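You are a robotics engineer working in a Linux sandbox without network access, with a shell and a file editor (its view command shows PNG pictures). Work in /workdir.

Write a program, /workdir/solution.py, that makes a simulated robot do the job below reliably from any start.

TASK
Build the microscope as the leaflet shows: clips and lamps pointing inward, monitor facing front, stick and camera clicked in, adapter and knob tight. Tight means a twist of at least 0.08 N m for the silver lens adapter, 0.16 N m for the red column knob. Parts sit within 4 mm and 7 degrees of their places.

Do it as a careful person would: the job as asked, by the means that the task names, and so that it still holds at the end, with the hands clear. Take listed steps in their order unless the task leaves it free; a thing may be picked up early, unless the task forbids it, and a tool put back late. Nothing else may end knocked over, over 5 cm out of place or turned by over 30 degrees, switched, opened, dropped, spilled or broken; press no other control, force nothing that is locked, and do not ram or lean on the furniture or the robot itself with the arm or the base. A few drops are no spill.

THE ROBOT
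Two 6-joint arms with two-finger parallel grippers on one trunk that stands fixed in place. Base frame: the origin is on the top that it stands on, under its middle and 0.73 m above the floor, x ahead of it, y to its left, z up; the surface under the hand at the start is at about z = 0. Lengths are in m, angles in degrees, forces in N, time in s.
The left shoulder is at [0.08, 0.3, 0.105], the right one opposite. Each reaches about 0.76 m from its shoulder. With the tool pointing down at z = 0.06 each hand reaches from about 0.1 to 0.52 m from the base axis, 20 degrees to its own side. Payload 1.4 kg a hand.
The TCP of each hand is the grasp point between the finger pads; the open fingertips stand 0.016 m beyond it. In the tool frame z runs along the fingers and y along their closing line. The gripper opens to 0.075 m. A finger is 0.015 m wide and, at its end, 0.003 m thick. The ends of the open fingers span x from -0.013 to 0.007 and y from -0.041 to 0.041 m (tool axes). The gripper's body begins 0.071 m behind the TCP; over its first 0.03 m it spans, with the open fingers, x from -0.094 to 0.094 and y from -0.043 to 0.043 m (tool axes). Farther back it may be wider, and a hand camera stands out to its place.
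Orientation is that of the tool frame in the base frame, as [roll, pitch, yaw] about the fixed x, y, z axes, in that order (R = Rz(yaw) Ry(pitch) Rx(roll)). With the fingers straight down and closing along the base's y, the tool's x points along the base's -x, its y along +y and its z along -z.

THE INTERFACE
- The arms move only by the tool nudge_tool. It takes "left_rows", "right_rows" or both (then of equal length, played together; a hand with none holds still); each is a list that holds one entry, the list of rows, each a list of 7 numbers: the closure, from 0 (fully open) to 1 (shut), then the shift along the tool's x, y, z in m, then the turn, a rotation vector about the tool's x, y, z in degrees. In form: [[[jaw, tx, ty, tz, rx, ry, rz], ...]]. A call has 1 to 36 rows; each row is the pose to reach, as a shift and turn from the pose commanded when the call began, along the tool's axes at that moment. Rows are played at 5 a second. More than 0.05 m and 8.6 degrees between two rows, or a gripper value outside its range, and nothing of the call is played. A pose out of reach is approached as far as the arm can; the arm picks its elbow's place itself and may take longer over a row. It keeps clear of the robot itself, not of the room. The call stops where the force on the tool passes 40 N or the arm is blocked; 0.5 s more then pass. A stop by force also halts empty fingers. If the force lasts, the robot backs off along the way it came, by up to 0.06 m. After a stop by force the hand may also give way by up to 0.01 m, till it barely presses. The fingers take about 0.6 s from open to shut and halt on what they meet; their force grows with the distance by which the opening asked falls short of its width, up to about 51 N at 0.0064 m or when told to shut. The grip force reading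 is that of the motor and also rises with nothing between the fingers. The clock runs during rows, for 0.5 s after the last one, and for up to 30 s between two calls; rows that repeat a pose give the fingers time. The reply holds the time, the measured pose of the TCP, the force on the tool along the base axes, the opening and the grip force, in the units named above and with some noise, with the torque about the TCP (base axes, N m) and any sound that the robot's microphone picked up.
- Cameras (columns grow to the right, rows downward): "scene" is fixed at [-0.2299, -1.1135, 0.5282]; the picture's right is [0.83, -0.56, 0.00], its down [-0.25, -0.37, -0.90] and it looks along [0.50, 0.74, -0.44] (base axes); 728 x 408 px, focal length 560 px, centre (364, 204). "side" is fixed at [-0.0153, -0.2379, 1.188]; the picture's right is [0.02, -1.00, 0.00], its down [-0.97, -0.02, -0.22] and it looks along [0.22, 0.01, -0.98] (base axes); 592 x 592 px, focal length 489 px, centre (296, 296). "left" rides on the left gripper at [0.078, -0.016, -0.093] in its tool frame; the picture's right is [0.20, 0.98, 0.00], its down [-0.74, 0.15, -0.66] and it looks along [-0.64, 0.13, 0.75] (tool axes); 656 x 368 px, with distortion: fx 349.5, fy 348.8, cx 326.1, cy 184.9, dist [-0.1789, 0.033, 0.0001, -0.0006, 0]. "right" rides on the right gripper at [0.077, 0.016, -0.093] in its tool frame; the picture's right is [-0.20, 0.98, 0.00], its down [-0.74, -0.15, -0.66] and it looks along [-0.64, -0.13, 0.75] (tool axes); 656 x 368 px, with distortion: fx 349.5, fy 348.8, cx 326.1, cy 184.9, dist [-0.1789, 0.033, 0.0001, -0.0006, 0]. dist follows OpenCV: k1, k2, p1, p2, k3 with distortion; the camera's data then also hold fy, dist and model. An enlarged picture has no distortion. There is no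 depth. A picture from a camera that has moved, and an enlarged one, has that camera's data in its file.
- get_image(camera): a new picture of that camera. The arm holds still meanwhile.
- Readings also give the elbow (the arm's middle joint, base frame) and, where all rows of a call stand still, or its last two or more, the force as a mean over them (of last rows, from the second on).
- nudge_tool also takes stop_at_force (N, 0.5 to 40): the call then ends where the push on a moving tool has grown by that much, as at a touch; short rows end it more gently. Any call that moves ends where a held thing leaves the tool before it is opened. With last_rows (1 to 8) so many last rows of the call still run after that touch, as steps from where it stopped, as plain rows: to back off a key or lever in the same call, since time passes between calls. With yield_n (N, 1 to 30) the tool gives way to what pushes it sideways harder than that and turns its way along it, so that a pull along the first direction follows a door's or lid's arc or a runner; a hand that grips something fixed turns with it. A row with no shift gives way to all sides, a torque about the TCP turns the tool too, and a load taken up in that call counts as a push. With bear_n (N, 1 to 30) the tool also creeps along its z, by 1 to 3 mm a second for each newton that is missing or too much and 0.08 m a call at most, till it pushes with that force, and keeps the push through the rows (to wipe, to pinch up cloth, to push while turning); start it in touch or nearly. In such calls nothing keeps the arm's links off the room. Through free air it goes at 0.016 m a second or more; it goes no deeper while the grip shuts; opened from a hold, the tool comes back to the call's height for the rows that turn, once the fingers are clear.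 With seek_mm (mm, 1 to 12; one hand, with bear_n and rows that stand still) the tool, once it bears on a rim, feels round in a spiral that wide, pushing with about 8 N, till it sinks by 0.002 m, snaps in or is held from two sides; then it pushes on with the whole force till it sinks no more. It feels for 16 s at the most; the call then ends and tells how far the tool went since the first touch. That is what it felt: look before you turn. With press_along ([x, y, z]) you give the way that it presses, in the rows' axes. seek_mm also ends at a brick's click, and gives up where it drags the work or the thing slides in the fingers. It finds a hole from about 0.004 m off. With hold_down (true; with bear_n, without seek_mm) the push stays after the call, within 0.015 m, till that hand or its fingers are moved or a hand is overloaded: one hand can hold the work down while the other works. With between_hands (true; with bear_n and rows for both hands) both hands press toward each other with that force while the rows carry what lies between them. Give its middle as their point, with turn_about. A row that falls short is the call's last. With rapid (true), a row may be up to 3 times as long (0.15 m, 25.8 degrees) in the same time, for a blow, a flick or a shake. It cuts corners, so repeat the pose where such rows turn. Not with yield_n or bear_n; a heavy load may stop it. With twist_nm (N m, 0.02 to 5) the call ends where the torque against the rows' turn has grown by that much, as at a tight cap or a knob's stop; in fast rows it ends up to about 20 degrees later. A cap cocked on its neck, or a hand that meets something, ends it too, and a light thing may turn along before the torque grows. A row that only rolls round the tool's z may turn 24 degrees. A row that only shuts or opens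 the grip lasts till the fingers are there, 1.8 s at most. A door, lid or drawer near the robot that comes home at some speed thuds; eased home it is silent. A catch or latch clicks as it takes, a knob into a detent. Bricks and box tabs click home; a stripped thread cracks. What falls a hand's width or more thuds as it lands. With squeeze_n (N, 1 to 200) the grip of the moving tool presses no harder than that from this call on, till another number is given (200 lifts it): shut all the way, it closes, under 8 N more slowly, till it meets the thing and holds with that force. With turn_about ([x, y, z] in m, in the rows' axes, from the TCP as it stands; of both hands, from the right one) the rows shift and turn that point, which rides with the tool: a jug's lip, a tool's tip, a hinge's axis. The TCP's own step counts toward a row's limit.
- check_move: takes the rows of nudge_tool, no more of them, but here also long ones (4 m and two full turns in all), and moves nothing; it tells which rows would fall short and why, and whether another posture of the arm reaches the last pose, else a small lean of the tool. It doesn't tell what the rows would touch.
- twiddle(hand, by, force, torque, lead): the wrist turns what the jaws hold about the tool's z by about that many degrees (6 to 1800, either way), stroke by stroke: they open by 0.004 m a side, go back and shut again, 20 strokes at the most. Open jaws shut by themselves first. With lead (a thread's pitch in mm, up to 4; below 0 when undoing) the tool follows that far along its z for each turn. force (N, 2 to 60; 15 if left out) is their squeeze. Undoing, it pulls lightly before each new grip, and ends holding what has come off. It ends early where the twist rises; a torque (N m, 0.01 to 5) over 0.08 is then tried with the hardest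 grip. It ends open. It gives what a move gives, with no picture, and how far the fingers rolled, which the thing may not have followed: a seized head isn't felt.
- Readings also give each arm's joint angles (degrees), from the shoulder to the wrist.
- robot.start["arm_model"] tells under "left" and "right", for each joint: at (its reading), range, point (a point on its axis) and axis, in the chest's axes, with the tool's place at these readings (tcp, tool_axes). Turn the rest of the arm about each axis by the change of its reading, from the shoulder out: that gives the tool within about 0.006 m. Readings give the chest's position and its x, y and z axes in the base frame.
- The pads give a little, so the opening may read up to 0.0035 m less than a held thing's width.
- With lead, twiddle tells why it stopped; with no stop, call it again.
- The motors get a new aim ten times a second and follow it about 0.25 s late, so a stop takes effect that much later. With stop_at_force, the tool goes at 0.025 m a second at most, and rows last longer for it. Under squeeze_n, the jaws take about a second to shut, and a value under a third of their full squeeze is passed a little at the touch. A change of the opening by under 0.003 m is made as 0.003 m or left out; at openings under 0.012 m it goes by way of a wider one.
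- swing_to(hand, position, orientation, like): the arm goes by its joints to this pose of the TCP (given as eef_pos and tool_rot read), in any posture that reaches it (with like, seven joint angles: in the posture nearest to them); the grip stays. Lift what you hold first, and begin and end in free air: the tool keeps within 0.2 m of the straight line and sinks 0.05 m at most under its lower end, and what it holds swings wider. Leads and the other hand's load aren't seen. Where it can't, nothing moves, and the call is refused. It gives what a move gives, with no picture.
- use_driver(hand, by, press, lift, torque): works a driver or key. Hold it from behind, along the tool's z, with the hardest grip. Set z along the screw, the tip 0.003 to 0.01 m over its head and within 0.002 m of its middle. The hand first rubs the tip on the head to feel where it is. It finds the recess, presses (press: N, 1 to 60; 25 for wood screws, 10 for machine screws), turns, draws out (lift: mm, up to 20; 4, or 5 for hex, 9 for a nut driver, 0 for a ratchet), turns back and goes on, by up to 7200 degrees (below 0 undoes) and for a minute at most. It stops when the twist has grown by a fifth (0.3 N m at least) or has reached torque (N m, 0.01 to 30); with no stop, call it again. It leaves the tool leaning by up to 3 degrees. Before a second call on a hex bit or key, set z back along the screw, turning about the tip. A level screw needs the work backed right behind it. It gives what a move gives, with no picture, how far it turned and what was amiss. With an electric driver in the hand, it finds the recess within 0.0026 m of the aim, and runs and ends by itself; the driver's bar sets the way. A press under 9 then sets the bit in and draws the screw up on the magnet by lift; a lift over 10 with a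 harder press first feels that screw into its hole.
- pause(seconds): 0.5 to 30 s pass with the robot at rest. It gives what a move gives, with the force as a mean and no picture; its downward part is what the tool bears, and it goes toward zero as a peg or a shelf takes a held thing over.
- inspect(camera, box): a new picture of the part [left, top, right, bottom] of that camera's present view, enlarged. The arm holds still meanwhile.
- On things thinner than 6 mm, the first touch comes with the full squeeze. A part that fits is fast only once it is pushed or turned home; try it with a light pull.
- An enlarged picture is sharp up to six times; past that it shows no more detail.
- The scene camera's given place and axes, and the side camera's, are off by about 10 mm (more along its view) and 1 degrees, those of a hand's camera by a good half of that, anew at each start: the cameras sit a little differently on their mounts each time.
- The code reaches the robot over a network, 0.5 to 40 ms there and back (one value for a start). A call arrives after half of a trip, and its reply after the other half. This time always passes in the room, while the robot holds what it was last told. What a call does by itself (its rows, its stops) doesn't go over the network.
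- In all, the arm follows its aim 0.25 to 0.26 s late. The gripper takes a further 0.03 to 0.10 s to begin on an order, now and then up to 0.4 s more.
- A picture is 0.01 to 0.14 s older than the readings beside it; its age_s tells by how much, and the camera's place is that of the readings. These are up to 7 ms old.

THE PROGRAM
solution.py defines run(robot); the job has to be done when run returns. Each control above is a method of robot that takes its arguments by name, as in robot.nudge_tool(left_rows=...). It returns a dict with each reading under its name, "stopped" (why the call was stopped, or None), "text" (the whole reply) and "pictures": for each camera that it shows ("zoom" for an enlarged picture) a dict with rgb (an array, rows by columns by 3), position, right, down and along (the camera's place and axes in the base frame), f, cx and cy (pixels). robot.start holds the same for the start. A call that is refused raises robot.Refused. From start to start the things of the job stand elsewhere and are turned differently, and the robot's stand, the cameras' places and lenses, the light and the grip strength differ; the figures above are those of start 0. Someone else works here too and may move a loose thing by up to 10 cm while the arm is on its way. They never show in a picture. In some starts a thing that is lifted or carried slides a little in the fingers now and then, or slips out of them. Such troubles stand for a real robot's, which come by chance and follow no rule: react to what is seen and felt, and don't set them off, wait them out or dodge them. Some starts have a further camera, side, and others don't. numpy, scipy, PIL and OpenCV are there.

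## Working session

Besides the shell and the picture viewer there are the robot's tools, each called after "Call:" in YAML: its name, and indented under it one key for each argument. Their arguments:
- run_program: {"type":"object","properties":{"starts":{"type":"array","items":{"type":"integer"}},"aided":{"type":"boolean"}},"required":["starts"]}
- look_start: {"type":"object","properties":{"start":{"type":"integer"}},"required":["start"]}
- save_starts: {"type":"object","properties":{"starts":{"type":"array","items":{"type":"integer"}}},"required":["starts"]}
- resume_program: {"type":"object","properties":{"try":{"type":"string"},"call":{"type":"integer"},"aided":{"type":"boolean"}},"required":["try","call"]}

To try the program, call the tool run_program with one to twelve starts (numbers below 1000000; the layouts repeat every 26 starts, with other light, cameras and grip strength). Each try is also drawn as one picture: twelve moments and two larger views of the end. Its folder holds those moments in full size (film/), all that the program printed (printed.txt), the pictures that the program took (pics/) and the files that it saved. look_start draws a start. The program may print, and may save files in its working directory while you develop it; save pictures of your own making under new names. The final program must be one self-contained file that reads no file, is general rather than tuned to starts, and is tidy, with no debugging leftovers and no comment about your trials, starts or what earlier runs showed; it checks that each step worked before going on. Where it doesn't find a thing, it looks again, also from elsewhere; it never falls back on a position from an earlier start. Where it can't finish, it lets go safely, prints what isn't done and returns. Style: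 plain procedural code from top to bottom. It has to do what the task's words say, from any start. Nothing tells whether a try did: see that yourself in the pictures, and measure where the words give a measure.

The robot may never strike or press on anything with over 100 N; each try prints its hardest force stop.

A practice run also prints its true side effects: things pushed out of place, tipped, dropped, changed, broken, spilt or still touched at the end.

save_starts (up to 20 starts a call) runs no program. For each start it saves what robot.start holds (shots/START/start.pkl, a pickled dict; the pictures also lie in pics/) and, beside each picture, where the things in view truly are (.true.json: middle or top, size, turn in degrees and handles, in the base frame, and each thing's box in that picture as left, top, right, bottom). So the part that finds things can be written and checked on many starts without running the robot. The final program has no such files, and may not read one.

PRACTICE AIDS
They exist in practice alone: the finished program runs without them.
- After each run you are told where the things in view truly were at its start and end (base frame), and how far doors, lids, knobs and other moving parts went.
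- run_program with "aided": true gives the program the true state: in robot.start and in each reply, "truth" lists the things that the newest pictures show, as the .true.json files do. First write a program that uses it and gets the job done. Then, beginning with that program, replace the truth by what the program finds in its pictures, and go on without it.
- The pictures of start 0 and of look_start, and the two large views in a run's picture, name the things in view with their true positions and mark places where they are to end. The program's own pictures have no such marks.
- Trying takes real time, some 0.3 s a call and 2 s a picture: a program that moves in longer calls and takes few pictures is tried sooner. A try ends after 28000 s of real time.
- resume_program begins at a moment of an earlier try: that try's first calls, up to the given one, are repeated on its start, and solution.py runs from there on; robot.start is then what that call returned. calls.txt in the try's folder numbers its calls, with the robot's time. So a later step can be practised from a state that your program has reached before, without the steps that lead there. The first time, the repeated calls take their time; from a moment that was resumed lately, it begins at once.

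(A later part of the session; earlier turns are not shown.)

```bash
cd /workdir; cat src/10_head.py src/20_shapes.py src/30_kit.py
```

```text
"""Builds the microscope kit as its leaflet shows.

Edge models of the parts are fitted to the hand cameras' pictures. Views of the base calibrate both
arms. Each part then gets a grasp that suits both its place on the table and its seat, is lined up
over the seat by sight, and is put home by feel.

Poses are 4 x 4 matrices in the robot's base frame (metres); the kit's own measures are in mm.
"""
import re
from functools import lru_cache
from itertools import islice, permutations, product
from types import SimpleNamespace

import cv2
import numpy as np
from scipy.optimize import least_squares
from scipy.spatial import ConvexHull
from scipy.spatial.distance import cdist
from scipy.spatial.transform import Rotation

MM = 0.001
DEG = np.pi / 180
UP = np.array([0.0, 0.0, 1.0])


class Record(SimpleNamespace):
    """A bundle of values that can serve as a key."""
    __hash__, __eq__ = object.__hash__, object.__eq__


class Trouble(Exception):
    """A step did not work."""


# ---------------------------------------------------------------------------------------------------
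# Poses
# ---------------------------------------------------------------------------------------------------

def pose(shift=(0, 0, 0), turn=(0, 0, 0)):
    """Pose(s) from a shift and a rotation vector."""
    shift, turn = np.broadcast_arrays(np.asarray(shift, float), np.asarray(turn, float))
    T = np.zeros(shift.shape[:-1] + (4, 4))
    T[..., :3, :3] = Rotation.from_rotvec(turn.reshape(-1, 3).copy()).as_matrix().reshape(T[..., :3, :3].shape)
    T[..., :3, 3] = shift
    T[..., 3, 3] = 1
    return T


def at(x=0, y=0, z=0, yaw=0):
    """Upright pose from mm and degrees."""
    return pose(MM * np.array([x, y, z]), yaw * DEG * UP)


def from_vector(x):
    return pose(x[..., :3], x[..., 3:])


def to_vector(T):
    turn = Rotation.from_matrix(T[..., :3, :3].reshape(-1, 3, 3)).as_rotvec()
    return np.concatenate([T[..., :3, 3], turn.reshape(T[..., :3, 3].shape)], -1)


def inv(T):
    return np.linalg.inv(T)


def apply(T, points):
    return np.asarray(points) @ np.swapaxes(T[..., :3, :3], -1, -2) + T[..., None, :3, 3]


def raised(T, height):
    return pose(np.multiply.outer(height, UP)) @ T


def level_frame(T):
    """The base's axes at a pose's origin, given in that pose's frame."""
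    return inv(T) @ pose(T[:3, 3])


def spread(shift, turn, frame=np.eye(4)):
    """Covariance of a pose from deviations (mm, degrees) along and about the axes of a frame given in it."""
    R, p = frame[:3, :3], frame[:3, 3]
    A = np.block([[R, np.cross(p, R.T).T], [np.zeros((3, 3)), R]])
    return A @ np.diag(np.r_[np.ones(3) * shift * MM, np.ones(3) * turn * DEG] ** 2) @ A.T


# ---------------------------------------------------------------------------------------------------
# Shapes: convex solids with the edges that show in a picture (t: top, b: bottom, s: sides)
# ---------------------------------------------------------------------------------------------------

def solid(corners, lines=(), rings=(), flanks=(), colour=None, bounds=None):
    return Record(corners=corners, lines=list(lines), rings=list(rings), flanks=list(flanks),
                  colour=colour, bounds=bounds, holes=[])


def block(x0, x1, y0, y1, z0, z1, colour=None, edges="tbs", frame=np.eye(4)):
    outline = ((x0, y0), (x1, y0), (x1, y1), (x0, y1))
    c = apply(frame, MM * np.array([(x, y, z) for z in (z0, z1) for x, y in outline]))
    pairs = {"b": [(i, (i + 1) % 4) for i in range(4)], "t": [(4 + i, 4 + (i + 1) % 4) for i in range(4)],
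             "s": [(i, i + 4) for i in range(4)]}
    middle = frame @ at((x0 + x1) / 2, (y0 + y1) / 2, (z0 + z1) / 2)
    half = MM * np.abs([x1 - x0, y1 - y0, z1 - z0]) / 2
    return solid(c, [(c[i], c[j]) for e in edges for i, j in pairs[e]], colour=colour, bounds=(inv(middle), half))


def drum(radius, z0, z1, colour=None, edges="tbs", frame=np.eye(4), top=None):
    ends = MM * np.array([(radius, z0), (top or radius, z1)])
    angles = np.arange(16) * np.pi / 8
    c = apply(frame, [(r * np.cos(a), r * np.sin(a), z) for r, z in ends for a in angles])
    rings = [(frame @ pose(z * UP), r) for e, (r, z) in zip("bt", ends) if e in edges]
    half = np.array([ends[:, 0].max(), MM * abs(z1 - z0) / 2])
    return solid(c, (), rings, [(frame, ends)] if "s" in edges else [], colour, (inv(frame @ at(z=(z0 + z1) / 2)), half))


def rounded(x, y, height, radius, colour):
    """A block with rounded edges, which show only in its outline."""
    body = block(-x, x, -y, y, 0, height, colour)
    core = block(radius - x, x - radius, radius - y, y - radius, radius, height - radius)
    ways = np.array([way for way in product((0, 1), repeat=3) if any(way)])
    ways = MM * radius * ways / np.linalg.norm(ways, axis=1, keepdims=True)
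    body.corners = np.vstack([c + ways * np.sign(c - core.corners.mean(0)) for c in core.corners])
    body.lines = []
    for a, b in core.lines:
        frame = pose(a, Rotation.align_vectors([b - a], [UP])[0].as_rotvec())
        body.flanks += drum(radius, 0, np.linalg.norm(b - a) / MM, edges="s", frame=frame).flanks
    return body


def cut(body, *holes):
    body.holes = list(holes)
    return body


def faces(corners):
    planes = ConvexHull(corners).equations
    return planes[np.unique(planes.round(5), axis=0, return_index=True)[1]]


def shape(*solids, lines=(), step=1.5 * MM):
    """Joins solids, and samples their edges and their coloured insides."""
    every = [b for s in solids for b in [s] + s.holes]
    points, ways = [np.zeros((0, 3))], [np.zeros((0, 3))]
    for a, b in [line for s in every for line in s.lines] + [MM * np.array(line) for line in lines]:
        n = int(np.clip(np.linalg.norm(b - a) / step, 3, 50))
        points.append(np.linspace(a, b, n + 2)[1:-1])
        ways.append(np.tile((b - a) / np.linalg.norm(b - a), (n, 1)))
    for frame, radius in [ring for s in every for ring in s.rings]:
        a = np.linspace(0, 2 * np.pi, max(20, int(2 * np.pi * radius / step)), endpoint=False)
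        points.append(apply(frame, radius * np.c_[np.cos(a), np.sin(a), 0 * a]))
        ways.append(np.c_[-np.sin(a), np.cos(a), 0 * a] @ frame[:3, :3].T)
    for s in every:
        s.planes = faces(s.corners)
    corners = np.vstack([s.corners for s in solids])
    coloured, inside, colours = [s for s in solids if s.colour], [np.zeros((0, 3))], []
    areas = np.array([ConvexHull(s.corners).area for s in coloured])
    for s, area in zip(coloured, areas):
        cloud = np.random.default_rng(0).uniform(s.corners.min(0), s.corners.max(0), (600, 3))
        within = [(cloud @ b.planes[:, :3].T + b.planes[:, 3]).max(1) < 0 for b in [s] + s.holes]
        inside.append(cloud[within[0] & ~np.any(within[1:], 0)][:int(60 * area / areas.sum())])
        colours += [s.colour] * len(inside[-1])
    return Record(solids=solids, points=np.vstack(points), ways=np.vstack(ways), corners=corners, step=step,
                  flanks=[f for s in solids for f in s.flanks], inside=np.vstack(inside), colours=np.array(colours),
                  visible=bool(colours))


def distances(points, solids):
    """Signed distance of points from solids whose holes count as filled."""
    nearest = np.full(len(points), np.inf)
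    for s in solids:
        frame, half = s.bounds
        p = np.abs(apply(frame, points))
        q = (p if len(half) == 3 else np.c_[np.hypot(p[:, 0], p[:, 1]), p[:, 2]]) - half
        nearest = np.minimum(nearest, np.linalg.norm(np.maximum(q, 0), axis=1) + np.minimum(q.max(1), 0))
    return nearest


# ---------------------------------------------------------------------------------------------------
# The kit. The base's frame lies under its middle, with x toward the column and y to the left.
# ---------------------------------------------------------------------------------------------------

DECK = 20.0                                                       # top of the base
COLUMN_X, COLUMN_TOP, STUD_TOP = 68.6, 188.0, 201.0
STAGE_X, PIN_Y, PIN_TOP, SOCKET_Y = -25.0, 45.0, 40.0, 80.0
SLOT_X, SLOT_Y = 52.0, 62.0
ACROSS = pose(turn=(-90 * DEG, 0, 0))                             # lays a drum along y
LAMP_HEAD = pose((22 * MM, 0, 68 * MM), (0, 2.24, 0))


def collar(half, height, colour):
    return cut(block(-half, half, -half, half, 0, height, colour), block(-11.4, 11.4, -11.4, 11.4, 0, height, edges="t"))


SHAPES = {
    "base": shape(
        cut(block(-94.8, 94.8, -100, 100, 4, DECK, "pale"),
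            *[block(-6.2, 6.2, -6.2, 6.2, 8, DECK, edges="t", frame=at(STAGE_X, y)) for y in (SOCKET_Y, -SOCKET_Y)],
            block(-6.4, 6.4, -2.5, 2.5, 10, DECK, edges="t", frame=at(SLOT_X, SLOT_Y))),
        block(-10.9, 10.9, -10.9, 10.9, DECK, COLUMN_TOP, edges="ts", frame=at(COLUMN_X)),
        drum(3.8, COLUMN_TOP, STUD_TOP, edges="ts", frame=at(COLUMN_X)),
        *[drum(2.4, DECK, PIN_TOP, edges="ts", frame=at(STAGE_X, y)) for y in (PIN_Y, -PIN_Y)]),
    "plate": shape(cut(block(-55, 55, -27.9, 27.9, 0, 10, "blue"),
                       *[drum(2.9, 0, 10, edges="t", frame=at(x)) for x in (PIN_Y, -PIN_Y)])),
    "clip": shape(cut(drum(7.5, 0, 14, "dark"), drum(2.85, 0, 14, edges="t")), block(6, 30, -4, 4, 0, 1.2, "any", "t"),
                  step=1 * MM),
    "holder": shape(block(-21, 21, -85.4, 85.4, 0, 18, "wood")),
    "stick": shape(rounded(9, 4.5, 36, 2, "red"), block(-5.7, 5.7, -2.2, 2.2, -10, 0, edges="bs"), step=1 * MM),
    "lamp": shape(rounded(11, 11, 24, 1.9, "dark"), block(-5.8, 5.8, -5.8, 5.8, -12, 0, edges="bs"),
                  drum(3.1, 24, 64, edges="s"), block(-3, 18, -3, 3, 66, 78, edges=""),
                  drum(8.5, -1.5, 7, "dark", "ts", LAMP_HEAD), drum(4, -7, -1.5, edges="", frame=LAMP_HEAD, top=8.5)),
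    "long sleeve": shape(collar(15, 78, "dark")),
    "short sleeve": shape(collar(15, 46, "dark")),
    "focus arm": shape(
        collar(18.8, 28, "pale"), block(-73, -18.8, -12.9, 12.9, 0.5, 27.5, "pale", ""),
        cut(drum(25, 0, 28, "pale", frame=at(-93)), drum(18.3, 0, 28, edges="t", frame=at(-93))),
        *[drum(11.8, 12.9 * side, 24 * side, "dark", "ts", at(-42.7, 0, 14) @ ACROSS) for side in (1, -1)],
        lines=[[(-71, y, z), (-18.8, y, z)] for y in (12.9, -12.9) for z in (0.5, 27.5)]),
    "lens": shape(drum(18, 0, 56.5, "dark", "bs"), drum(18, 9.5, 12.5, edges="tb"), drum(23, 56.5, 62.5),
                  drum(20, 62.5, 84, "dark", "bs"), drum(20, 84, 85.6, edges="t", top=19),
                  drum(12.1, 86, 91.7, "grey", top=12)),
    "adapter": shape(drum(17.8, 0, 15.25, "grey"), drum(11.5, 15.25, 22.5, "pale", "s"),
                     drum(11.5, 22.5, 24, edges="t", top=10)),
    "camera": shape(drum(21, 0, 36, "dark"), drum(21, 36, 39, edges="s"), drum(21, 39, 41, edges="t", top=19)),
    "bracket": shape(
        collar(18, 16, "grey"), block(18, 39.3, -10.4, 10.4, 0, 12.25, "grey", ""),
        cut(block(39.3, 147, -11.9, 11.9, 0, 21.7, "grey"), block(42.4, 144, -7.45, 7.45, 5, 21.7, edges="t")),
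        lines=[[(18, y, z), (39.3, y, z)] for y in (10.4, -10.4) for z in (0, 12.25)]),
    "knob": shape(drum(13, 0, 4.4, edges="b"), drum(15.7, 4.4, 14.3, "red"), drum(15.7, 14.3, 18, "red", "t", top=13.9),
                  step=1 * MM),
    "stand": shape(block(-21.8, 21.8, -56, 56, 0, 18, "wood")),
    "monitor": shape(rounded(7, 50, 80, 2, "any"), lines=[[(-7.2, -46, z), (-7.2, 46, z)] for z in (21.2, 77.2)]
                     + [[(-7.2, y, 21.2), (-7.2, y, 77.2)] for y in (46, -46)]),
    # The leaflet, the wall and the neighbouring kits, in the base's frame.
    "surroundings": shape(block(0, 150, -60, 420, 0, 310, edges="", frame=pose((0.175, 0, 0), (0, 33 * DEG, 0))),
                          block(400, 600, -900, 900, 0, 900, edges=""), block(-120, 400, 420, 1100, 0, 110, edges=""),
                          block(175, 400, 420, 1100, 0, 260, edges=""), block(-250, 400, -1100, -600, 0, 100, edges=""),
                          block(175, 400, -1100, -600, 0, 260, edges="")),
    # Room to keep out of while the loose parts, or even the base, have not been found.
    "loose parts": shape(block(-250, 400, -650, 550, 0, 100, edges="")),
    "anything": shape(block(120, 900, -900, 900, 0, 220, edges=""), block(540, 900, -900, 900, 0, 300, edges=""),
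                      block(640, 900, -900, 900, 0, 900, edges="")),
    "table": shape(block(-900, 900, -1200, 1200, -100, 0, edges="")),
    # The robot's own mast, and an arm's foot below its shoulder.
    "mast": shape(drum(55, 0, 70, edges=""), block(-200, 30, -35, 35, 0, 900, edges="")),
    "foot": shape(drum(52, -105, 35, edges=""), block(-38, 38, -102, 102, -105, -97, edges="")),
}


# What stands in the wooden holders, and where.
CONTENTS = {"holder": {"stick": at(0, -60, 18), "first lamp": at(0, 0, 18), "second lamp": at(0, 60, 18)},
            "stand": {"monitor": at(z=5)}}
# The parts that stand on a peg, and the steps by which they can be turned in the holder.
PEGS = {"stick": 180, "lamp": 90}
# The things that lie loose on the table, the plainest first.
LOOSE = ["holder", "stand", "plate", "knob", "focus arm", "bracket", "camera", "lens", "long sleeve", "short sleeve",
         "adapter", "first clip", "second clip"]


def part(turn, *pinches):
    """The turn after which a part looks the same (0 if round), and its pinches: cost, width, points, closing directions."""
    return Record(turn=turn, pinches=pinches)


PARTS = {
    "holder": part(180),
    "stand": part(180),
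    "plate": part(180, (0, 55.8, [(0, 0, 5)], [90])),
    "clip": part(360, (0, 15, [(0, 0, 8)], [90, 270]), (0.05, 15, [(0, 0, 8)], [30, 60, 120, 150, 210, 240, 300, 330])),
    "stick": part(180, (0, 8.8, [(0, 0, 20)], [90]), (0.1, 17.8, [(0, 0, 20)], [0])),
    "lamp": part(360, (0, 21.6, [(0, 0, 14)], [90, 270]), (0.05, 21.6, [(0, 0, 14)], [0, 180]),
                 (0.8, 6.2, [(0, 0, 45)], [90, 270])),
    "long sleeve": part(90, (0, 30, [(0, 0, 56)], [90]), (0.05, 30, [(0, 0, 68), (7, 0, 68), (0, 0, 73)], [90])),
    "short sleeve": part(90, (0, 30, [(0, 0, 24)], [90]), (0.05, 30, [(0, 0, 37), (7, 0, 37), (-7, 0, 37)], [90])),
    "focus arm": part(360, (0, 37.6, [(-4, 0, 15)], [90, 270]), (0.1, 37.6, [(-10, 0, 19)], [90, 270]),
                      (0.3, 48, [(-42.7, 0, 14)], [90, 270])),
    "lens": part(0, (0, 40, [(0, 0, 78)], [0])),
    "adapter": part(0, (0, 35.6, [(0, 0, 8)], [0])),
    "camera": part(0, (0, 42, [(0, 0, 18), (0, 0, 30)], [0])),
    "bracket": part(360, (0, 36, [(4, 0, 8)], [90, 270]), (0.05, 36, [(-8, 0, 8)], [90, 270]),
                    (0.25, 23.8, [(50, 0, 12)], [90, 270]), (0.4, 23.8, [(75, 0, 12), (100, 0, 12)], [90, 270])),
    "knob": part(0, (0, 31.4, [(0, 0, 12.5)], [0])),
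    "monitor": part(360, (0, 14, [(0, 0, 66)], [0, 180]),
                    (0.1, 14, [(0, y, z) for y in (42, -42) for z in (30, 50, 72)], [0, 180]),
                    (0.3, 14, [(0, 47, 55), (0, 47, 70)], [0])),
}


def step(kind, parent, seat, depth, free=3.5, sag=0, clicks=False, thread=None):
    """A part, the thing that takes it, its seat on that thing, how far it comes down into the seat, the least that it
    drops in freely (mm), and how it tips when let go. A thread is its turn in degrees, the twist to reach (with a margin)
    and the push that goes with it."""
    return Record(kind=kind, parent=parent, seat=seat, depth=depth * MM, free=free * MM, clicks=clicks, thread=thread,
                  stroke=45 if thread else 0, sag=pose(turn=(0, sag * DEG, 0)))


LEAFLET = [
    step("plate", "base", at(STAGE_X, 0, DECK, 90), 20),
    step("clip", "base", at(STAGE_X, PIN_Y, 30, -90), 10),
    step("clip", "base", at(STAGE_X, -PIN_Y, 30, 90), 10),
    step("stick", "base", at(SLOT_X, SLOT_Y, DECK), 10, free=1.8, clicks=True),
    step("lamp", "base", at(STAGE_X, SOCKET_Y, DECK, -90), 12),
    step("lamp", "base", at(STAGE_X, -SOCKET_Y, DECK, 90), 12),
    step("long sleeve", "base", at(COLUMN_X, 0, DECK), 168),
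    step("focus arm", "base", at(COLUMN_X, 0, 98.4), 90, sag=-1.8),
    step("lens", "focus arm", at(-93, 0, -29), 56.5),
    step("adapter", "lens", at(0, 0, 86), 6, free=1.5, thread=(1050, 0.12, 17)),
    step("camera", "adapter", at(0, 0, 15.25), 9, clicks=True),
    step("short sleeve", "base", at(COLUMN_X, 0, 126.6), 61.5),
    step("bracket", "base", at(COLUMN_X, 0, 172.8, -90), 15.2, sag=2.5),
    step("knob", "base", at(COLUMN_X, 0, 189), 12, thread=(2100, 0.27, 4)),
    step("monitor", "bracket", at(93.2, 0, 5, 90), 17),
]


def kind_of(name):
    return re.sub("^(first|second|left|right) ", "", name)


def shape_of(name):
    return SHAPES[kind_of(name)]
```

```bash
cd /workdir; cat src/40_arm.py src/50_move.py
```

```text
# ---------------------------------------------------------------------------------------------------
# The arms: kinematics, the gap between read and true joints, and the room that they take up
# ---------------------------------------------------------------------------------------------------

SHOULDERS = {"left": np.array([0.06, 0.3, 0.105]), "right": np.array([0.06, -0.3, 0.105])}
AXES = np.array([(0, 0, 1), (0, 1, 0), (0, 1, 0), (0, 1, 0), (-1, 0, 0), (0, 0, -1)], float)
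LINKS = np.array([(0, 0, 0), (0.02, 0, 0), (0, 0, 0.264), (0.245, 0, 0.06), (0, 0, -0.074), (0, 0, 0)])
FINGERS_DOWN = pose(turn=(0, np.pi, 0))
FLANGE = pose((-0.044, 0, -0.1662)) @ FINGERS_DOWN
LOWEST = DEG * np.array([-146, -86, -63, -176, -87, -117])
HIGHEST = DEG * np.array([146, 116, 83, -3, 87, 117])
MASSES = np.array([0, 1.4, 1.0, 0.45, 0.4, 0.75])
MASS_CENTRES = np.array([(0, 0, 0), (0, 0, 0.13), (0.12, 0, 0.05), (0, 0, -0.05), (0, 0, -0.01), (0, 0, -0.08)])
GIVE = DEG * np.array([0, 0.12, 0.05, 0.4, 0.5, 0.3])             # usual bend of each joint per N m
DEAD_BAND = DEG * np.array([0.17, 0.4, 0.38, 0.4, 0.3, 0.35])     # how far a joint trails its aim
STIFFNESS = np.array([80, 80, 80, 10, 10, 10.0])                   # N m per radian
HOME = DEG * np.array([0, 25, -15, -10, 0, 0])                    # where the readings of the TCP are best
PARKED = {"left": DEG * np.array([70, -22, 8, -48, 0, 0]), "right": DEG * np.array([-70, -22, 8, -48, 0, 0])}
FULL_OPENING = 75.0


def frames(arm, joints):
    """The frames of the six links and of the tool."""
    T, out = arm.foot, []
    for i in range(6):
        T = T @ pose(LINKS[i], np.multiply.outer(joints[..., i], AXES[i]))
        out.append(T)
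    return np.stack(out + [T @ FLANGE], -3)


def tool_pose(arm, joints):
    return frames(arm, joints)[..., 6, :, :]


def joints_for(arm, T):
    """The joints that give tool pose(s) T; NaN where they are out of reach."""
    x, y, z, tcp = np.moveaxis((inv(arm.foot) @ T)[..., :3, :], -1, 0)
    wrist = tcp - 0.1662 * z - 0.044 * x
    waist = np.arctan2(wrist[..., 1], wrist[..., 0])
    c, s = np.cos(waist), np.sin(waist)
    swing = -np.arcsin(np.clip(z[..., 1] * c - z[..., 0] * s, -1, 1))
    pitch = np.arctan2(-z[..., 0] * c - z[..., 1] * s, -z[..., 2])
    ahead = np.stack([np.cos(pitch) * c, np.cos(pitch) * s, -np.sin(pitch)], -1)
    roll = np.arctan2((y * ahead).sum(-1), -(x * ahead).sum(-1))
    out = np.hypot(wrist[..., 0], wrist[..., 1]) - 0.02 + 0.074 * np.sin(pitch)
    up = wrist[..., 2] + 0.074 * np.cos(pitch)
    upper, fore, span = 0.264, np.hypot(0.245, 0.06), np.hypot(out, up)
    with np.errstate(invalid="ignore"):
        shoulder = np.arctan2(out, up) - np.arccos((upper ** 2 + span ** 2 - fore ** 2) / (2 * upper * span))
        elbow = np.arccos((span ** 2 - upper ** 2 - fore ** 2) / (2 * upper * fore)) - np.arctan2(0.245, 0.06)
    return np.stack([waist, shoulder, elbow, pitch - shoulder - elbow, swing, roll], -1)


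def gravity_torques(arm, joints):
    F = frames(arm, joints)[..., :6, :, :]
    centres = (F[..., :3, :3] @ MASS_CENTRES[..., None])[..., 0] + F[..., :3, 3]
    moments = np.flip(np.cumsum(np.flip(centres * MASSES[:, None], -2), -2), -2)
    levers = moments - np.cumsum(MASSES[::-1])[::-1, None] * F[..., :3, 3]
    return (np.cross(levers, -9.81 * UP) * (F[..., :3, :3] @ AXES[..., None])[..., 0]).sum(-1)


def jacobian(arm, joints, point):
    """For each joint, how fast a point on the tool moves and turns with it."""
    F = frames(arm, joints)[..., :6, :, :]
    axes = (F[..., :3, :3] @ AXES[..., None])[..., 0]
    return np.concatenate([np.cross(axes, point - F[..., :3, 3]), axes], -1)


def lean_for(arm, joints, point, force):
    """How far the aim has to lie beyond the joints to push with a force at a point."""
    return (jacobian(arm, joints, point)[..., :3] @ np.asarray(force)[..., None])[..., 0] / STIFFNESS


def true_joints(arm, read):
    return read + arm.offsets + arm.give * gravity_torques(arm, read)


def read_joints(arm, true):
    return true - arm.offsets - arm.give * gravity_torques(arm, true - arm.offsets)


def joint_room(arm, joints):
    """Angle left to the nearest joint limit; negative out of reach."""
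    read = joints - arm.offsets
    return np.nan_to_num(np.minimum(read - LOWEST, HIGHEST - read), nan=-1).min(-1)


def swing_is_safe(joints):
    """Whether the wrist is well ahead of the waist's axis, where a tool pose names one posture only."""
    upper, fore, hand = np.moveaxis(np.cumsum(joints[..., 1:4], -1), -1, 0)
    return 0.02 + 0.264 * np.sin(upper) + 0.245 * np.cos(fore) + 0.06 * np.sin(fore) - 0.074 * np.sin(hand) > 0.07


@lru_cache(8)
def finger_shape(opening):
    """Both fingers and the rail as the hand's camera sees them, in the tool frame."""
    sections = [(15.6, 5.65, -7.3, 0, 2.87), (-11.5, 5.9, -29.6, 0.77, 7.55), (-47.5, 6, -62.2, 3.05, 22.4),
                (-70, 6, -96, 3.05, 24)]
    solids = [block(-94, 7, -43, 43, -90, -68, edges="")]
    for side in (1, -1):
        rims = [MM * np.array([(x, side * (opening / 2 + y), z) for x, y in
                               ((front, inner), (front, outer), (back, outer), (back, inner))])
                for z, front, back, inner, outer in sections]
        for a, b, edges in zip(rims, rims[1:], ([(1, 5), (3, 7), (0, 1), (0, 3)], [(1, 5), (3, 7)], [])):
            c = np.vstack([a, b])
            solids.append(solid(c, [(c[i], c[j]) for i, j in edges]))
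    return shape(*solids, step=1 * MM)


@lru_cache(64)
def arm_balls(hand, opening):
    """Balls (link, x, y, z, radius) that wrap an arm, all but the last 5 mm of its fingers."""
    balls = [(1, 0, 0, z, 44) for z in (130, 175, 220, 264)] + [(2, x, 0, 60, 40) for x in range(35, 246, 35)]
    balls += [(3, 0, 0, 0, 46), (3, 62, 0, -20, 38), (3, 66, 0, -74, 50), (4, 0, 0, 8, 40)]
    balls += [(6, -44, 0, z, 36) for z in (-100, -120, -140, -160)] + [(6, -82, 0, -100, 24)]
    balls += [(6, x, y, -80, 16) for x in (-86, -65, -44, -23, -3) for y in (-32, -11, 11, 32)]
    side = 1 if hand == "right" else -1
    balls += [(6, -15 + 96 * t, side * 17 * t, -120 + 20 * t, 12) for t in np.linspace(0.15, 0.85, 6)]
    balls += [(6, 81, side * 17, -101, 20)]
    for z, back, inner, outer in ((9.5, -12, 0, 4), (2, -19, 0.3, 5.2), (-6, -25, 0.6, 6.6), (-15, -33, 1, 9),
                                  (-25, -42, 1.6, 13), (-36, -53, 2.3, 18), (-48, -72, 3, 22.5), (-61, -96, 3, 24)):
        r = (outer - inner) / 2
        for x in np.linspace(6 - r, back + r, 2 + int((6 - back) / (8 + r))):
            balls += [(6, x, way * (opening / 2 + inner + r), z, r) for way in (1, -1)]
    return np.array(balls) * [1, MM, MM, MM, MM]


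def placed_balls(arm, joints, opening, load=None):
    """Centres and radii of the balls round an arm, and round its load, at each row of joints."""
    balls = arm_balls(arm.hand, opening)
    if load:
        S = shape_of(load.name)
        skin = apply(load.pose, np.vstack([S.corners[::2], S.points[::8], S.inside[::3]]))
        balls = np.vstack([balls, np.c_[np.full(len(skin), 6), skin, np.zeros(len(skin))]])
    F = frames(arm, joints)
    centres = [apply(F[..., link, :, :], balls[balls[:, 0] == link, 1:4]) for link in range(7)]
    return np.concatenate(centres, -2), balls[:, 4]


def other_arm(arm):
    return arm.job.arms["left" if arm.hand == "right" else "right"]


def own_clearance(arm, joints, opening):
    """How far the hand is from the distance that the robot keeps to its feet and to its upper arm."""
    guards = MM * np.array([(86, 20 if arm.hand == "right" else -20, -105, 82)] + [
        (x, side * (opening / 2 + y), z, keep) for side in (1, -1)
        for x, y, z, keep in ((3, 2, 7, 71), (-29, 11, -23, 93), (-6, 27, -49, 90))])
    F = frames(arm, joints)
    centres = apply(F[..., 6, :, :], guards[:, :3])
    feet = [(centres - either.foot[:3, 3], -0.085, 0, 0) for either in arm.job.arms.values()]
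    return np.min([np.linalg.norm(p - np.clip(p[..., 2:], low, high) * UP, axis=-1) - guards[:, 3] + slimmer
                   for p, low, high, slimmer in feet + [(apply(inv(F[..., 1, :, :]), centres), 0, 0.264, 0.022)]], (0, -1))


def clearance(arm, joints, opening, places, load=None, enough=0.02, beside=None):
    """Free distance round the arm at each row of joints, up to enough. The other arm is at beside, or else parked."""
    if joints.size > 12000:
        return np.concatenate([clearance(arm, half, opening, places, load, enough, beside) for half in np.array_split(joints, 2)])
    centres, radii = placed_balls(arm, joints.reshape(-1, 6), opening, load)
    free = np.full(len(centres), enough)
    low, high = (centres - radii[:, None]).min(1) - enough, (centres + radii[:, None]).max(1) + enough

    def keep_off(box, distance):
        rows = np.flatnonzero(((high > box[0]) & (low < box[1])).all(1))
        inside = (np.abs(centres[rows] - box.mean(0)) < np.ptp(box, axis=0) / 2 + radii[:, None] + enough).all(2)
        row, ball = np.nonzero(inside)
        if len(row):
            np.minimum.at(free, rows[row], distance(centres[rows[row], ball]) - radii[ball])

    for name, T in places.items():
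        S = shape_of(name)
        for solids in [S.solids] if S.visible else [[s] for s in S.solids]:
            corners = apply(T, np.vstack([s.corners for s in solids]))
            keep_off(np.array([corners.min(0), corners.max(0)]), lambda p: distances(apply(inv(T), p), solids))
    other = other_arm(arm)
    theirs, sizes = placed_balls(other, PARKED[other.hand] if beside is None else beside, other.opening)
    keep_off(np.array([theirs.min(0) - 0.05, theirs.max(0) + 0.05]), lambda p: (cdist(p, theirs) - sizes).min(1))
    return np.minimum(free.reshape(joints.shape[:-1]), own_clearance(arm, joints, opening))


# ---------------------------------------------------------------------------------------------------
# Moving
# ---------------------------------------------------------------------------------------------------

CRUISING_HEIGHT = 0.11                                            # over the tallest loose part


def read_pose(reply, hand):
    turn = Rotation.from_euler("xyz", reply[hand + "_tool_rot"], degrees=True)
    return pose(reply[hand + "_eef_pos"], turn.as_rotvec())


def take_readings(job, reply):
    for arm in job.arms.values():
        arm.read = joints_for(arm.stated, read_pose(reply, arm.hand))
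        arm.joints = true_joints(arm, arm.read)
        arm.opening = reply[arm.hand + "_opening"] / MM


def tool(arm):
    return tool_pose(arm, arm.joints)


def send(arm, rows, **options):
    reply = arm.job.robot.nudge_tool(**{arm.hand + "_rows": [np.array(rows).tolist()]}, **options)
    take_readings(arm.job, reply)
    arm.job.snaps += bool(re.search("snap|click", str(reply.get("heard"))))
    return reply


def play(arm, path, lean=0, **options):
    """Plays rows of true joints. Each joint's aim is led by its dead band in the way that it moves, and by lean."""
    lead, last, aims = np.clip(arm.aim - arm.read, -DEAD_BAND, DEAD_BAND), arm.read, [arm.aim]
    for joints, extra in zip(read_joints(arm, np.array(path)), np.broadcast_to(lean, np.shape(path))):
        lead, last = np.clip(lead + 4 * (joints - last), -DEAD_BAND, DEAD_BAND), joints
        aims += list(joint_line(arm, aims[-1], np.clip(joints + lead + extra, LOWEST, HIGHEST), 0.04))
    for first in range(1, len(aims), 36):
        steps = to_vector(inv(tool_pose(arm.stated, arm.aim)) @ tool_pose(arm.stated, np.array(aims[first:first + 36])))
        reply = send(arm, [[1 - arm.jaw / FULL_OPENING, *step[:3], *step[3:] / DEG] for step in steps], **options)
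        arm.aim = arm.read if reply["stopped"] else aims[first + len(steps) - 1]
        if reply["stopped"]:
            break
    return reply


def play_freely(arm, path):
    """Plays rows that should touch nothing. There the aim can be no farther off than the joints' friction explains."""
    if play(arm, path)["stopped"]:
        raise Trouble("the arm met something on its way")
    arm.aim = arm.read + np.clip(arm.aim - arm.read, -1.5 * DEAD_BAND, 1.5 * DEAD_BAND)


def set_jaw(arm, opening, **options):
    """Moves the fingers alone."""
    if opening == arm.jaw and not options:
        return
    arm.jaw = float(np.clip(opening, 0, FULL_OPENING))
    row = [1 - arm.jaw / FULL_OPENING, 0, 0, 0, 0, 0, 0]
    send(arm, [row] * 3, **options)


def joint_line(arm, start, goal, step=0.03):
    """Rows from start to goal, straight in the joints."""
    T = tool_pose(arm, np.linspace(start, goal, 9))
    moves = to_vector(inv(T[:-1]) @ T[1:])
    longest = max(np.linalg.norm(moves[:, :3], axis=1).max() / step, np.linalg.norm(moves[:, 3:], axis=1).max() / (3.5 * step))
    return np.linspace(start, goal, 2 + int(8 * longest))[1:]


def nearest_joints(arm, T, start):
    """The joints within the limits that come nearest to a tool pose; the tool leans sooner than it leaves its place."""
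    low, high = LOWEST + arm.offsets + DEG, HIGHEST + arm.offsets - DEG
    return least_squares(lambda joints: to_vector(inv(T) @ tool_pose(arm, joints)) * (1, 1, 1, 0.02, 0.02, 0.02) / MM,
                         np.clip(start, low, high), bounds=(low, high), max_nfev=15).x


def straight_line(arm, goal, step=0.01):
    """Rows that take the tool straight to a pose, or as near as the joints allow."""
    start = tool(arm)
    move = to_vector(inv(start) @ goal)
    count = 1 + int(max(np.linalg.norm(move[:3]) / step, np.linalg.norm(move[3:]) / (5 * step)))
    path = [arm.joints]
    for T in start @ from_vector(np.linspace(0 * move, move, count + 1)[1:]):
        joints = joints_for(arm, T)
        path.append(joints if joint_room(arm, joints) > 0 else nearest_joints(arm, T, path[-1]))
    return np.array(path[1:])


def glide(arm, goal, step=0.01, within=None):
    """Goes straight to a pose and, given a tolerance in mm, corrects until the tool is that near."""
    for _ in range(7 if within else 1):
        play_freely(arm, straight_line(arm, goal, step))
        miss = to_vector(inv(tool(arm)) @ goal)
        if within and np.linalg.norm(miss * [1, 1, 1, 0.06, 0.06, 0.06]) < within * MM:
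            break


def obstacles(arm):
    return {name: T for name, T in arm.job.places.items() if not (arm.load and name == arm.load.name)}


def room_at(arm, joints):
    return clearance(arm, joints, arm.opening, obstacles(arm), arm.load, beside=other_arm(arm).joints)


def route(arm, goal):
    """Corners of a free way to the goal's joints, well over the table, found by growing a tree from either end."""
    if not np.isfinite(goal).all():
        raise Trouble("a pose is out of reach")
    rng, ends = arm.job.rng, np.array([arm.joints, goal])
    at_ends = room_at(arm, ends)

    def free(a, b):
        path = joint_line(arm, a, b, 0.012)
        from_ends = np.linalg.norm(path[:, None] - ends, axis=-1)
        wanted = np.minimum(0.015, (at_ends - 1.5 * MM + 0.03 * from_ends).min(1))
        return (room_at(arm, path) > wanted).all()

    def above(end):
        centres, radii = placed_balls(arm, end, arm.opening, arm.load)
        missing = CRUISING_HEIGHT - (centres[:, 2] - radii).min()
        higher = nearest_joints(arm, raised(tool_pose(arm, end), missing), end) if missing > 0.01 else end
        return [end, higher] if missing > 0.01 and swing_is_safe(higher) and free(end, higher) else [end]

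    leaving, arriving = above(ends[0]), above(ends[1])[::-1]
    if free(leaving[-1], arriving[0]):
        return leaving[1:] + arriving
    trees = [[leaving[-1:]], [arriving[:1]]]
    for trial in range(600):
        mine, theirs = trees[trial % 2], trees[1 - trial % 2]
        branch = mine[rng.integers(len(mine))]
        pull = rng.uniform() * (theirs[0][0] - branch[-1]) * rng.integers(2)
        corner = branch[-1] + pull + rng.uniform(0.1, 0.6) * (rng.normal(size=6) * 0.6 - [0, 0.5, 0.5, 0, 0, 0])
        corner = np.clip(corner, LOWEST + arm.offsets + 3 * DEG, HIGHEST + arm.offsets - 3 * DEG)
        if swing_is_safe(corner) and free(branch[-1], corner):
            mine.append(branch + [corner])
            for other in sorted(theirs, key=lambda b: np.linalg.norm(b[-1] - corner))[:2]:
                if free(corner, other[-1]):
                    way = (mine[-1] + other[::-1])[::1 if trial % 2 == 0 else -1]
                    for i in range(len(way) - 2, 0, -1):
                        if free(way[i - 1], way[i + 1]):
                            del way[i]
                    return leaving[1:] + way[1:-1] + arriving
    raise Trouble("no free way was found")


def travel(arm, goal):
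    corners = [arm.joints] + route(arm, goal)
    play_freely(arm, np.vstack([joint_line(arm, a, b) for a, b in zip(corners, corners[1:])] + [goal]))


def rise(arm, height=0.3):
    play_freely(arm, straight_line(arm, raised(tool(arm), max(0, height - tool(arm)[2, 3])), 0.015))
```

```bash
cd /workdir; cat src/60_sight.py
```

```text
# ---------------------------------------------------------------------------------------------------
# Fitting shapes to pictures. Here poses and points are in the camera's frame.
# ---------------------------------------------------------------------------------------------------

def project(pic, points):
    return points[..., :2] / np.maximum(points[..., 2:], 1e-3) * pic.f + pic.centre


def ray_span(planes, eye, rays, grow):
    """Where each ray enters and leaves a convex solid."""
    slope = rays @ planes[:, :3].T
    t = (grow - planes[:, 3] - planes[:, :3] @ eye) / np.where(np.abs(slope) < 1e-12, 1e-12, slope)
    return np.where(slope <= -1e-12, t, 0).max(1), np.where(slope > -1e-12, t, 1).min(1)


def hidden(points, things):
    """Which points lie behind any of the things, each a shape, its pose and a margin."""
    out = np.zeros(len(points), bool)
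    for S, T, grow in things:
        eye, rays = inv(T)[:3, 3], points @ T[:3, :3]
        for s in S.solids:
            enter, leave = ray_span(s.planes, eye, rays, grow)
            hit = leave > enter
            for hole in s.holes if hit.any() else ():
                first, last = ray_span(hole.planes, eye, rays, 0.2 * MM)
                hit &= (first > enter) | (last < leave)
            out |= hit
    return out


def behind(points, balls):
    """Which points lie behind any of the balls (x, y, z, radius)."""
    shares = np.clip(points @ balls[:, :3].T / (points ** 2).sum(1, keepdims=True), 0, 1)
    return (np.linalg.norm(shares[..., None] * points[:, None] - balls[:, :3], axis=-1) < balls[:, 3]).any(1)


def outline(S, eye):
    """A shape's edge points and their directions, with the flanks of its drums as seen from the eye."""
    points, ways = [S.points], [S.ways]
    for frame, ((r0, z0), (r1, z1)) in S.flanks:
        x, y, z = apply(inv(frame), [eye])[0]
        ratio = (r0 + (r1 - r0) * (z - z0) / (z1 - z0)) / np.hypot(x, y)
        for angle in np.arctan2(y, x) + np.arccos(ratio) * np.array([1, -1]) if abs(ratio) < 1 else ():
            a, b = apply(frame, [(r * np.cos(angle), r * np.sin(angle), h) for r, h in ((r0, z0), (r1, z1))])
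            n = max(3, int(abs(z1 - z0) / S.step))
            points.append(np.linspace(a, b, n + 2)[1:-1])
            ways.append(np.tile((b - a) / np.linalg.norm(b - a), (n, 1)))
    return np.vstack(points), np.vstack(ways)


def in_frame(pic, points, border=4):
    pixels = project(pic, points)
    return (points[..., 2] > 0.01) & (pixels > border).all(-1) & (pixels < pic.size - 1 - border).all(-1)


def visible_edges(pic, S, T, others):
    """The edge points that should show, in the shape's frame, and their normals in the picture."""
    points, ways = outline(S, inv(T)[:3, 3])
    C, D = apply(T, points), ways @ T[:3, :3].T
    along = D[:, :2] - C[:, :2] * D[:, 2:] / np.maximum(C[:, 2:], 1e-3)
    length = np.linalg.norm(along, axis=1)
    keep = np.flatnonzero(in_frame(pic, C) & (length > 0.15))
    keep = keep[~hidden(C[keep], [(S, T, -0.15 * MM), *others]) & ~behind(C[keep], pic.other_arm)]
    return points[keep], np.c_[-along[keep, 1], along[keep, 0]] / length[keep, None]


def nearest_edges(pic, pixels, normals, reach):
    """For each point the distance along its normal to the likeliest edge, and that edge's strength."""
    steps = np.arange(-reach - 2, reach + 3)
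    line = pixels[:, None] + steps[:, None] * normals[:, None]
    grids = [(line + k * normals[:, None, ::-1] * [1, -1]).astype(np.float32) for k in range(-2, 3)]
    colour = np.mean([cv2.remap(pic.soft, g, None, cv2.INTER_LINEAR, borderMode=cv2.BORDER_REPLICATE) for g in grids], 0)
    slope = np.sqrt(((colour[:, 2:] - colour[:, :-2]) ** 2).mean(2))
    a, b, c = slope[:, :-2], slope[:, 1:-1], slope[:, 2:]
    offsets = steps[2:-2] + np.clip(0.5 * (a - c) / np.minimum(a - 2 * b + c, -1e-6), -0.5, 0.5)
    contrast = b / (2 + 0.05 * colour[:, 2:-2].mean(2))
    strength = np.where((b >= a) & (b > c) & (contrast > 0.6), contrast ** 2 / (contrast ** 2 + 4), 0)
    best = np.arange(len(pixels)), (strength * np.exp(-2 * (offsets / reach) ** 2)).argmax(1)
    return offsets[best], strength[best]


def edge_slopes(pic, T, points, normals):
    """How far each edge moves in the picture for a small change of the pose."""
    C = apply(T, points)
    g = np.c_[normals, -(normals * C[:, :2]).sum(1) / C[:, 2]] * pic.f / C[:, 2:] @ T[:3, :3]
    return np.c_[g, np.cross(points, g)]


def refine(pic, S, T, guess, cover, others, reaches=(8, 5, 3, 2)):
    """Pulls a pose onto the nearest edges. Gives the pose, the share of edges met and the information gained."""
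    prior = inv(cover)
    for reach in reaches:
        points, normals = visible_edges(pic, S, T, others)
        if len(points) < 12:
            return T, 0.0, np.zeros((6, 6))
        pixels = project(pic, apply(T, points))
        offsets, strength = nearest_edges(pic, pixels, normals, reach)
        for scale in reach * np.array([0.5, 0.25, 0.25]):
            error = offsets + ((pixels - project(pic, apply(T, points))) * normals).sum(1)
            weight = strength / (1 + (error / scale) ** 2) ** 2 / reach ** 2
            J = edge_slopes(pic, T, points, normals)
            info = J.T @ (J * weight[:, None])
            T = T @ from_vector(np.linalg.solve(info + prior, J.T @ (weight * error) - prior @ to_vector(inv(guess) @ T)))
    return T, float(np.mean(strength * np.exp(-0.5 * error ** 2))), info


@lru_cache(16)
def edge_maps(pic, width):
    """For each of 12 directions, how strong an edge (0 to 255) lies within that many pixels."""
    if width:
        box = np.ones((width + 1, width + 1))
        return np.array([cv2.blur(cv2.dilate(m, box), box.shape) for m in edge_maps(pic, 0)])
    gx, gy = (cv2.Sobel(pic.soft, -1, dx, 1 - dx, scale=0.25) for dx in (1, 0))
    xx, xy, yy = (cv2.blur(m.mean(2), (3, 3)) for m in (gx * gx, gx * gy, gy * gy))
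    power = (xx + yy) / (2 + 0.05 * pic.soft.mean(2)) ** 2
    ways = [(float(np.cos(a)), float(np.sin(a))) for a in np.arange(12) * np.pi / 12]
    shares = np.array([(xx * c * c + 2 * xy * c * s + yy * s * s) / (xx + yy + 1e-6) for c, s in ways])
    return np.clip(255 * shares ** 6 * power / (power + 4), 0, 255).astype(np.uint8)


@lru_cache(64)
def colour_map(pic, colour):
    """How well each pixel suits a colour, judged against the table's. Anything but table earns half marks."""
    ratio = np.log((pic.soft + 4) / (pic.table + 4)).astype(np.float32)
    light, red, blue = ratio.mean(2), ratio[..., 0] - ratio[..., 1], ratio[..., 2] - ratio[..., 1]
    table = np.hypot(red, blue) < 0.07
    light -= np.median(light[table]) if table.mean() > 0.05 else 0
    thing = np.maximum((red + blue - 0.14 + 0.13 * np.maximum(-0.55 - light, 0)) / 0.035, (np.abs(red - blue) - 0.3) / 0.06)
    grey = [thing, (0.5 - red) / 0.1, (0.45 - np.abs(blue - red)) / 0.1]
    tests = {"any": [thing], "grey": grey, "dark": [thing, (-0.3 - light) / 0.15], "pale": grey + [(light + 0.45) / 0.15],
             "blue": [(blue - red - 0.45) / 0.12], "red": [(red - 0.75) / 0.12, (blue + 0.15) / 0.1],
             "wood": [(red - 0.35) / 0.07, (-0.1 - blue) / 0.07]}[colour]
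    return 0.5 + 0.25 * (np.tanh(thing / 2) + np.tanh(np.min(tests, 0) / 2))


def sample(pic, image, points, *layer):
    x, y = np.moveaxis(np.clip(project(pic, points) + 0.5, 0, pic.size - 1).astype(int), -1, 0)
    return image[(*layer, y, x)]


def colour_match(pic, S, poses):
    """The share of a shape's inside that is seen in its colour, at each pose."""
    total = sum(sample(pic, colour_map(pic, c), apply(poses, S.inside[S.colours == c])).sum(-1) for c in set(S.colours))
    return total / max(1, len(S.inside))


def fit(pic, S, guess, cover, others, rng):
    """Searches the poses that the covariance allows, narrowing down on the best, and refines those."""
    points, normals = visible_edges(pic, S, guess, others)
    if len(points) < 12:
        return guess, 0.0, np.zeros((6, 6))
    some = rng.permutation(len(points))[:160]
    points, normals = points[some], normals[some]
    ways = np.round(np.arctan2(normals[:, 1], normals[:, 0]) * 12 / np.pi).astype(int) % 12
    root, best = np.linalg.cholesky(cover), np.zeros((1, 6))
    for width, scale, count, keep in ((8, 1.2, 2500, 60), (4, 0.3, 1500, 30), (2, 0.1, 1000, 200)):
        tried = best[rng.integers(len(best), size=count)] + scale * rng.normal(size=(count, 6))
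        tried[0] = 0
        poses = guess @ from_vector(tried @ root.T)
        merit = sample(pic, edge_maps(pic, width), apply(poses, points), ways).mean(1) / 255
        merit = merit + 0.25 * colour_match(pic, S, poses) - 0.002 * (tried ** 2).sum(1)
        best = tried[np.argsort(-merit)[:keep]]
    results = []
    while len(best) and len(results) < 3:
        results.append(refine(pic, S, guess @ from_vector(root @ best[0]), guess, cover, others))
        best = best[np.linalg.norm(best - best[0], axis=1) > 1]
    return max(results, key=lambda r: r[1] + 0.25 * colour_match(pic, S, r[0]))
```

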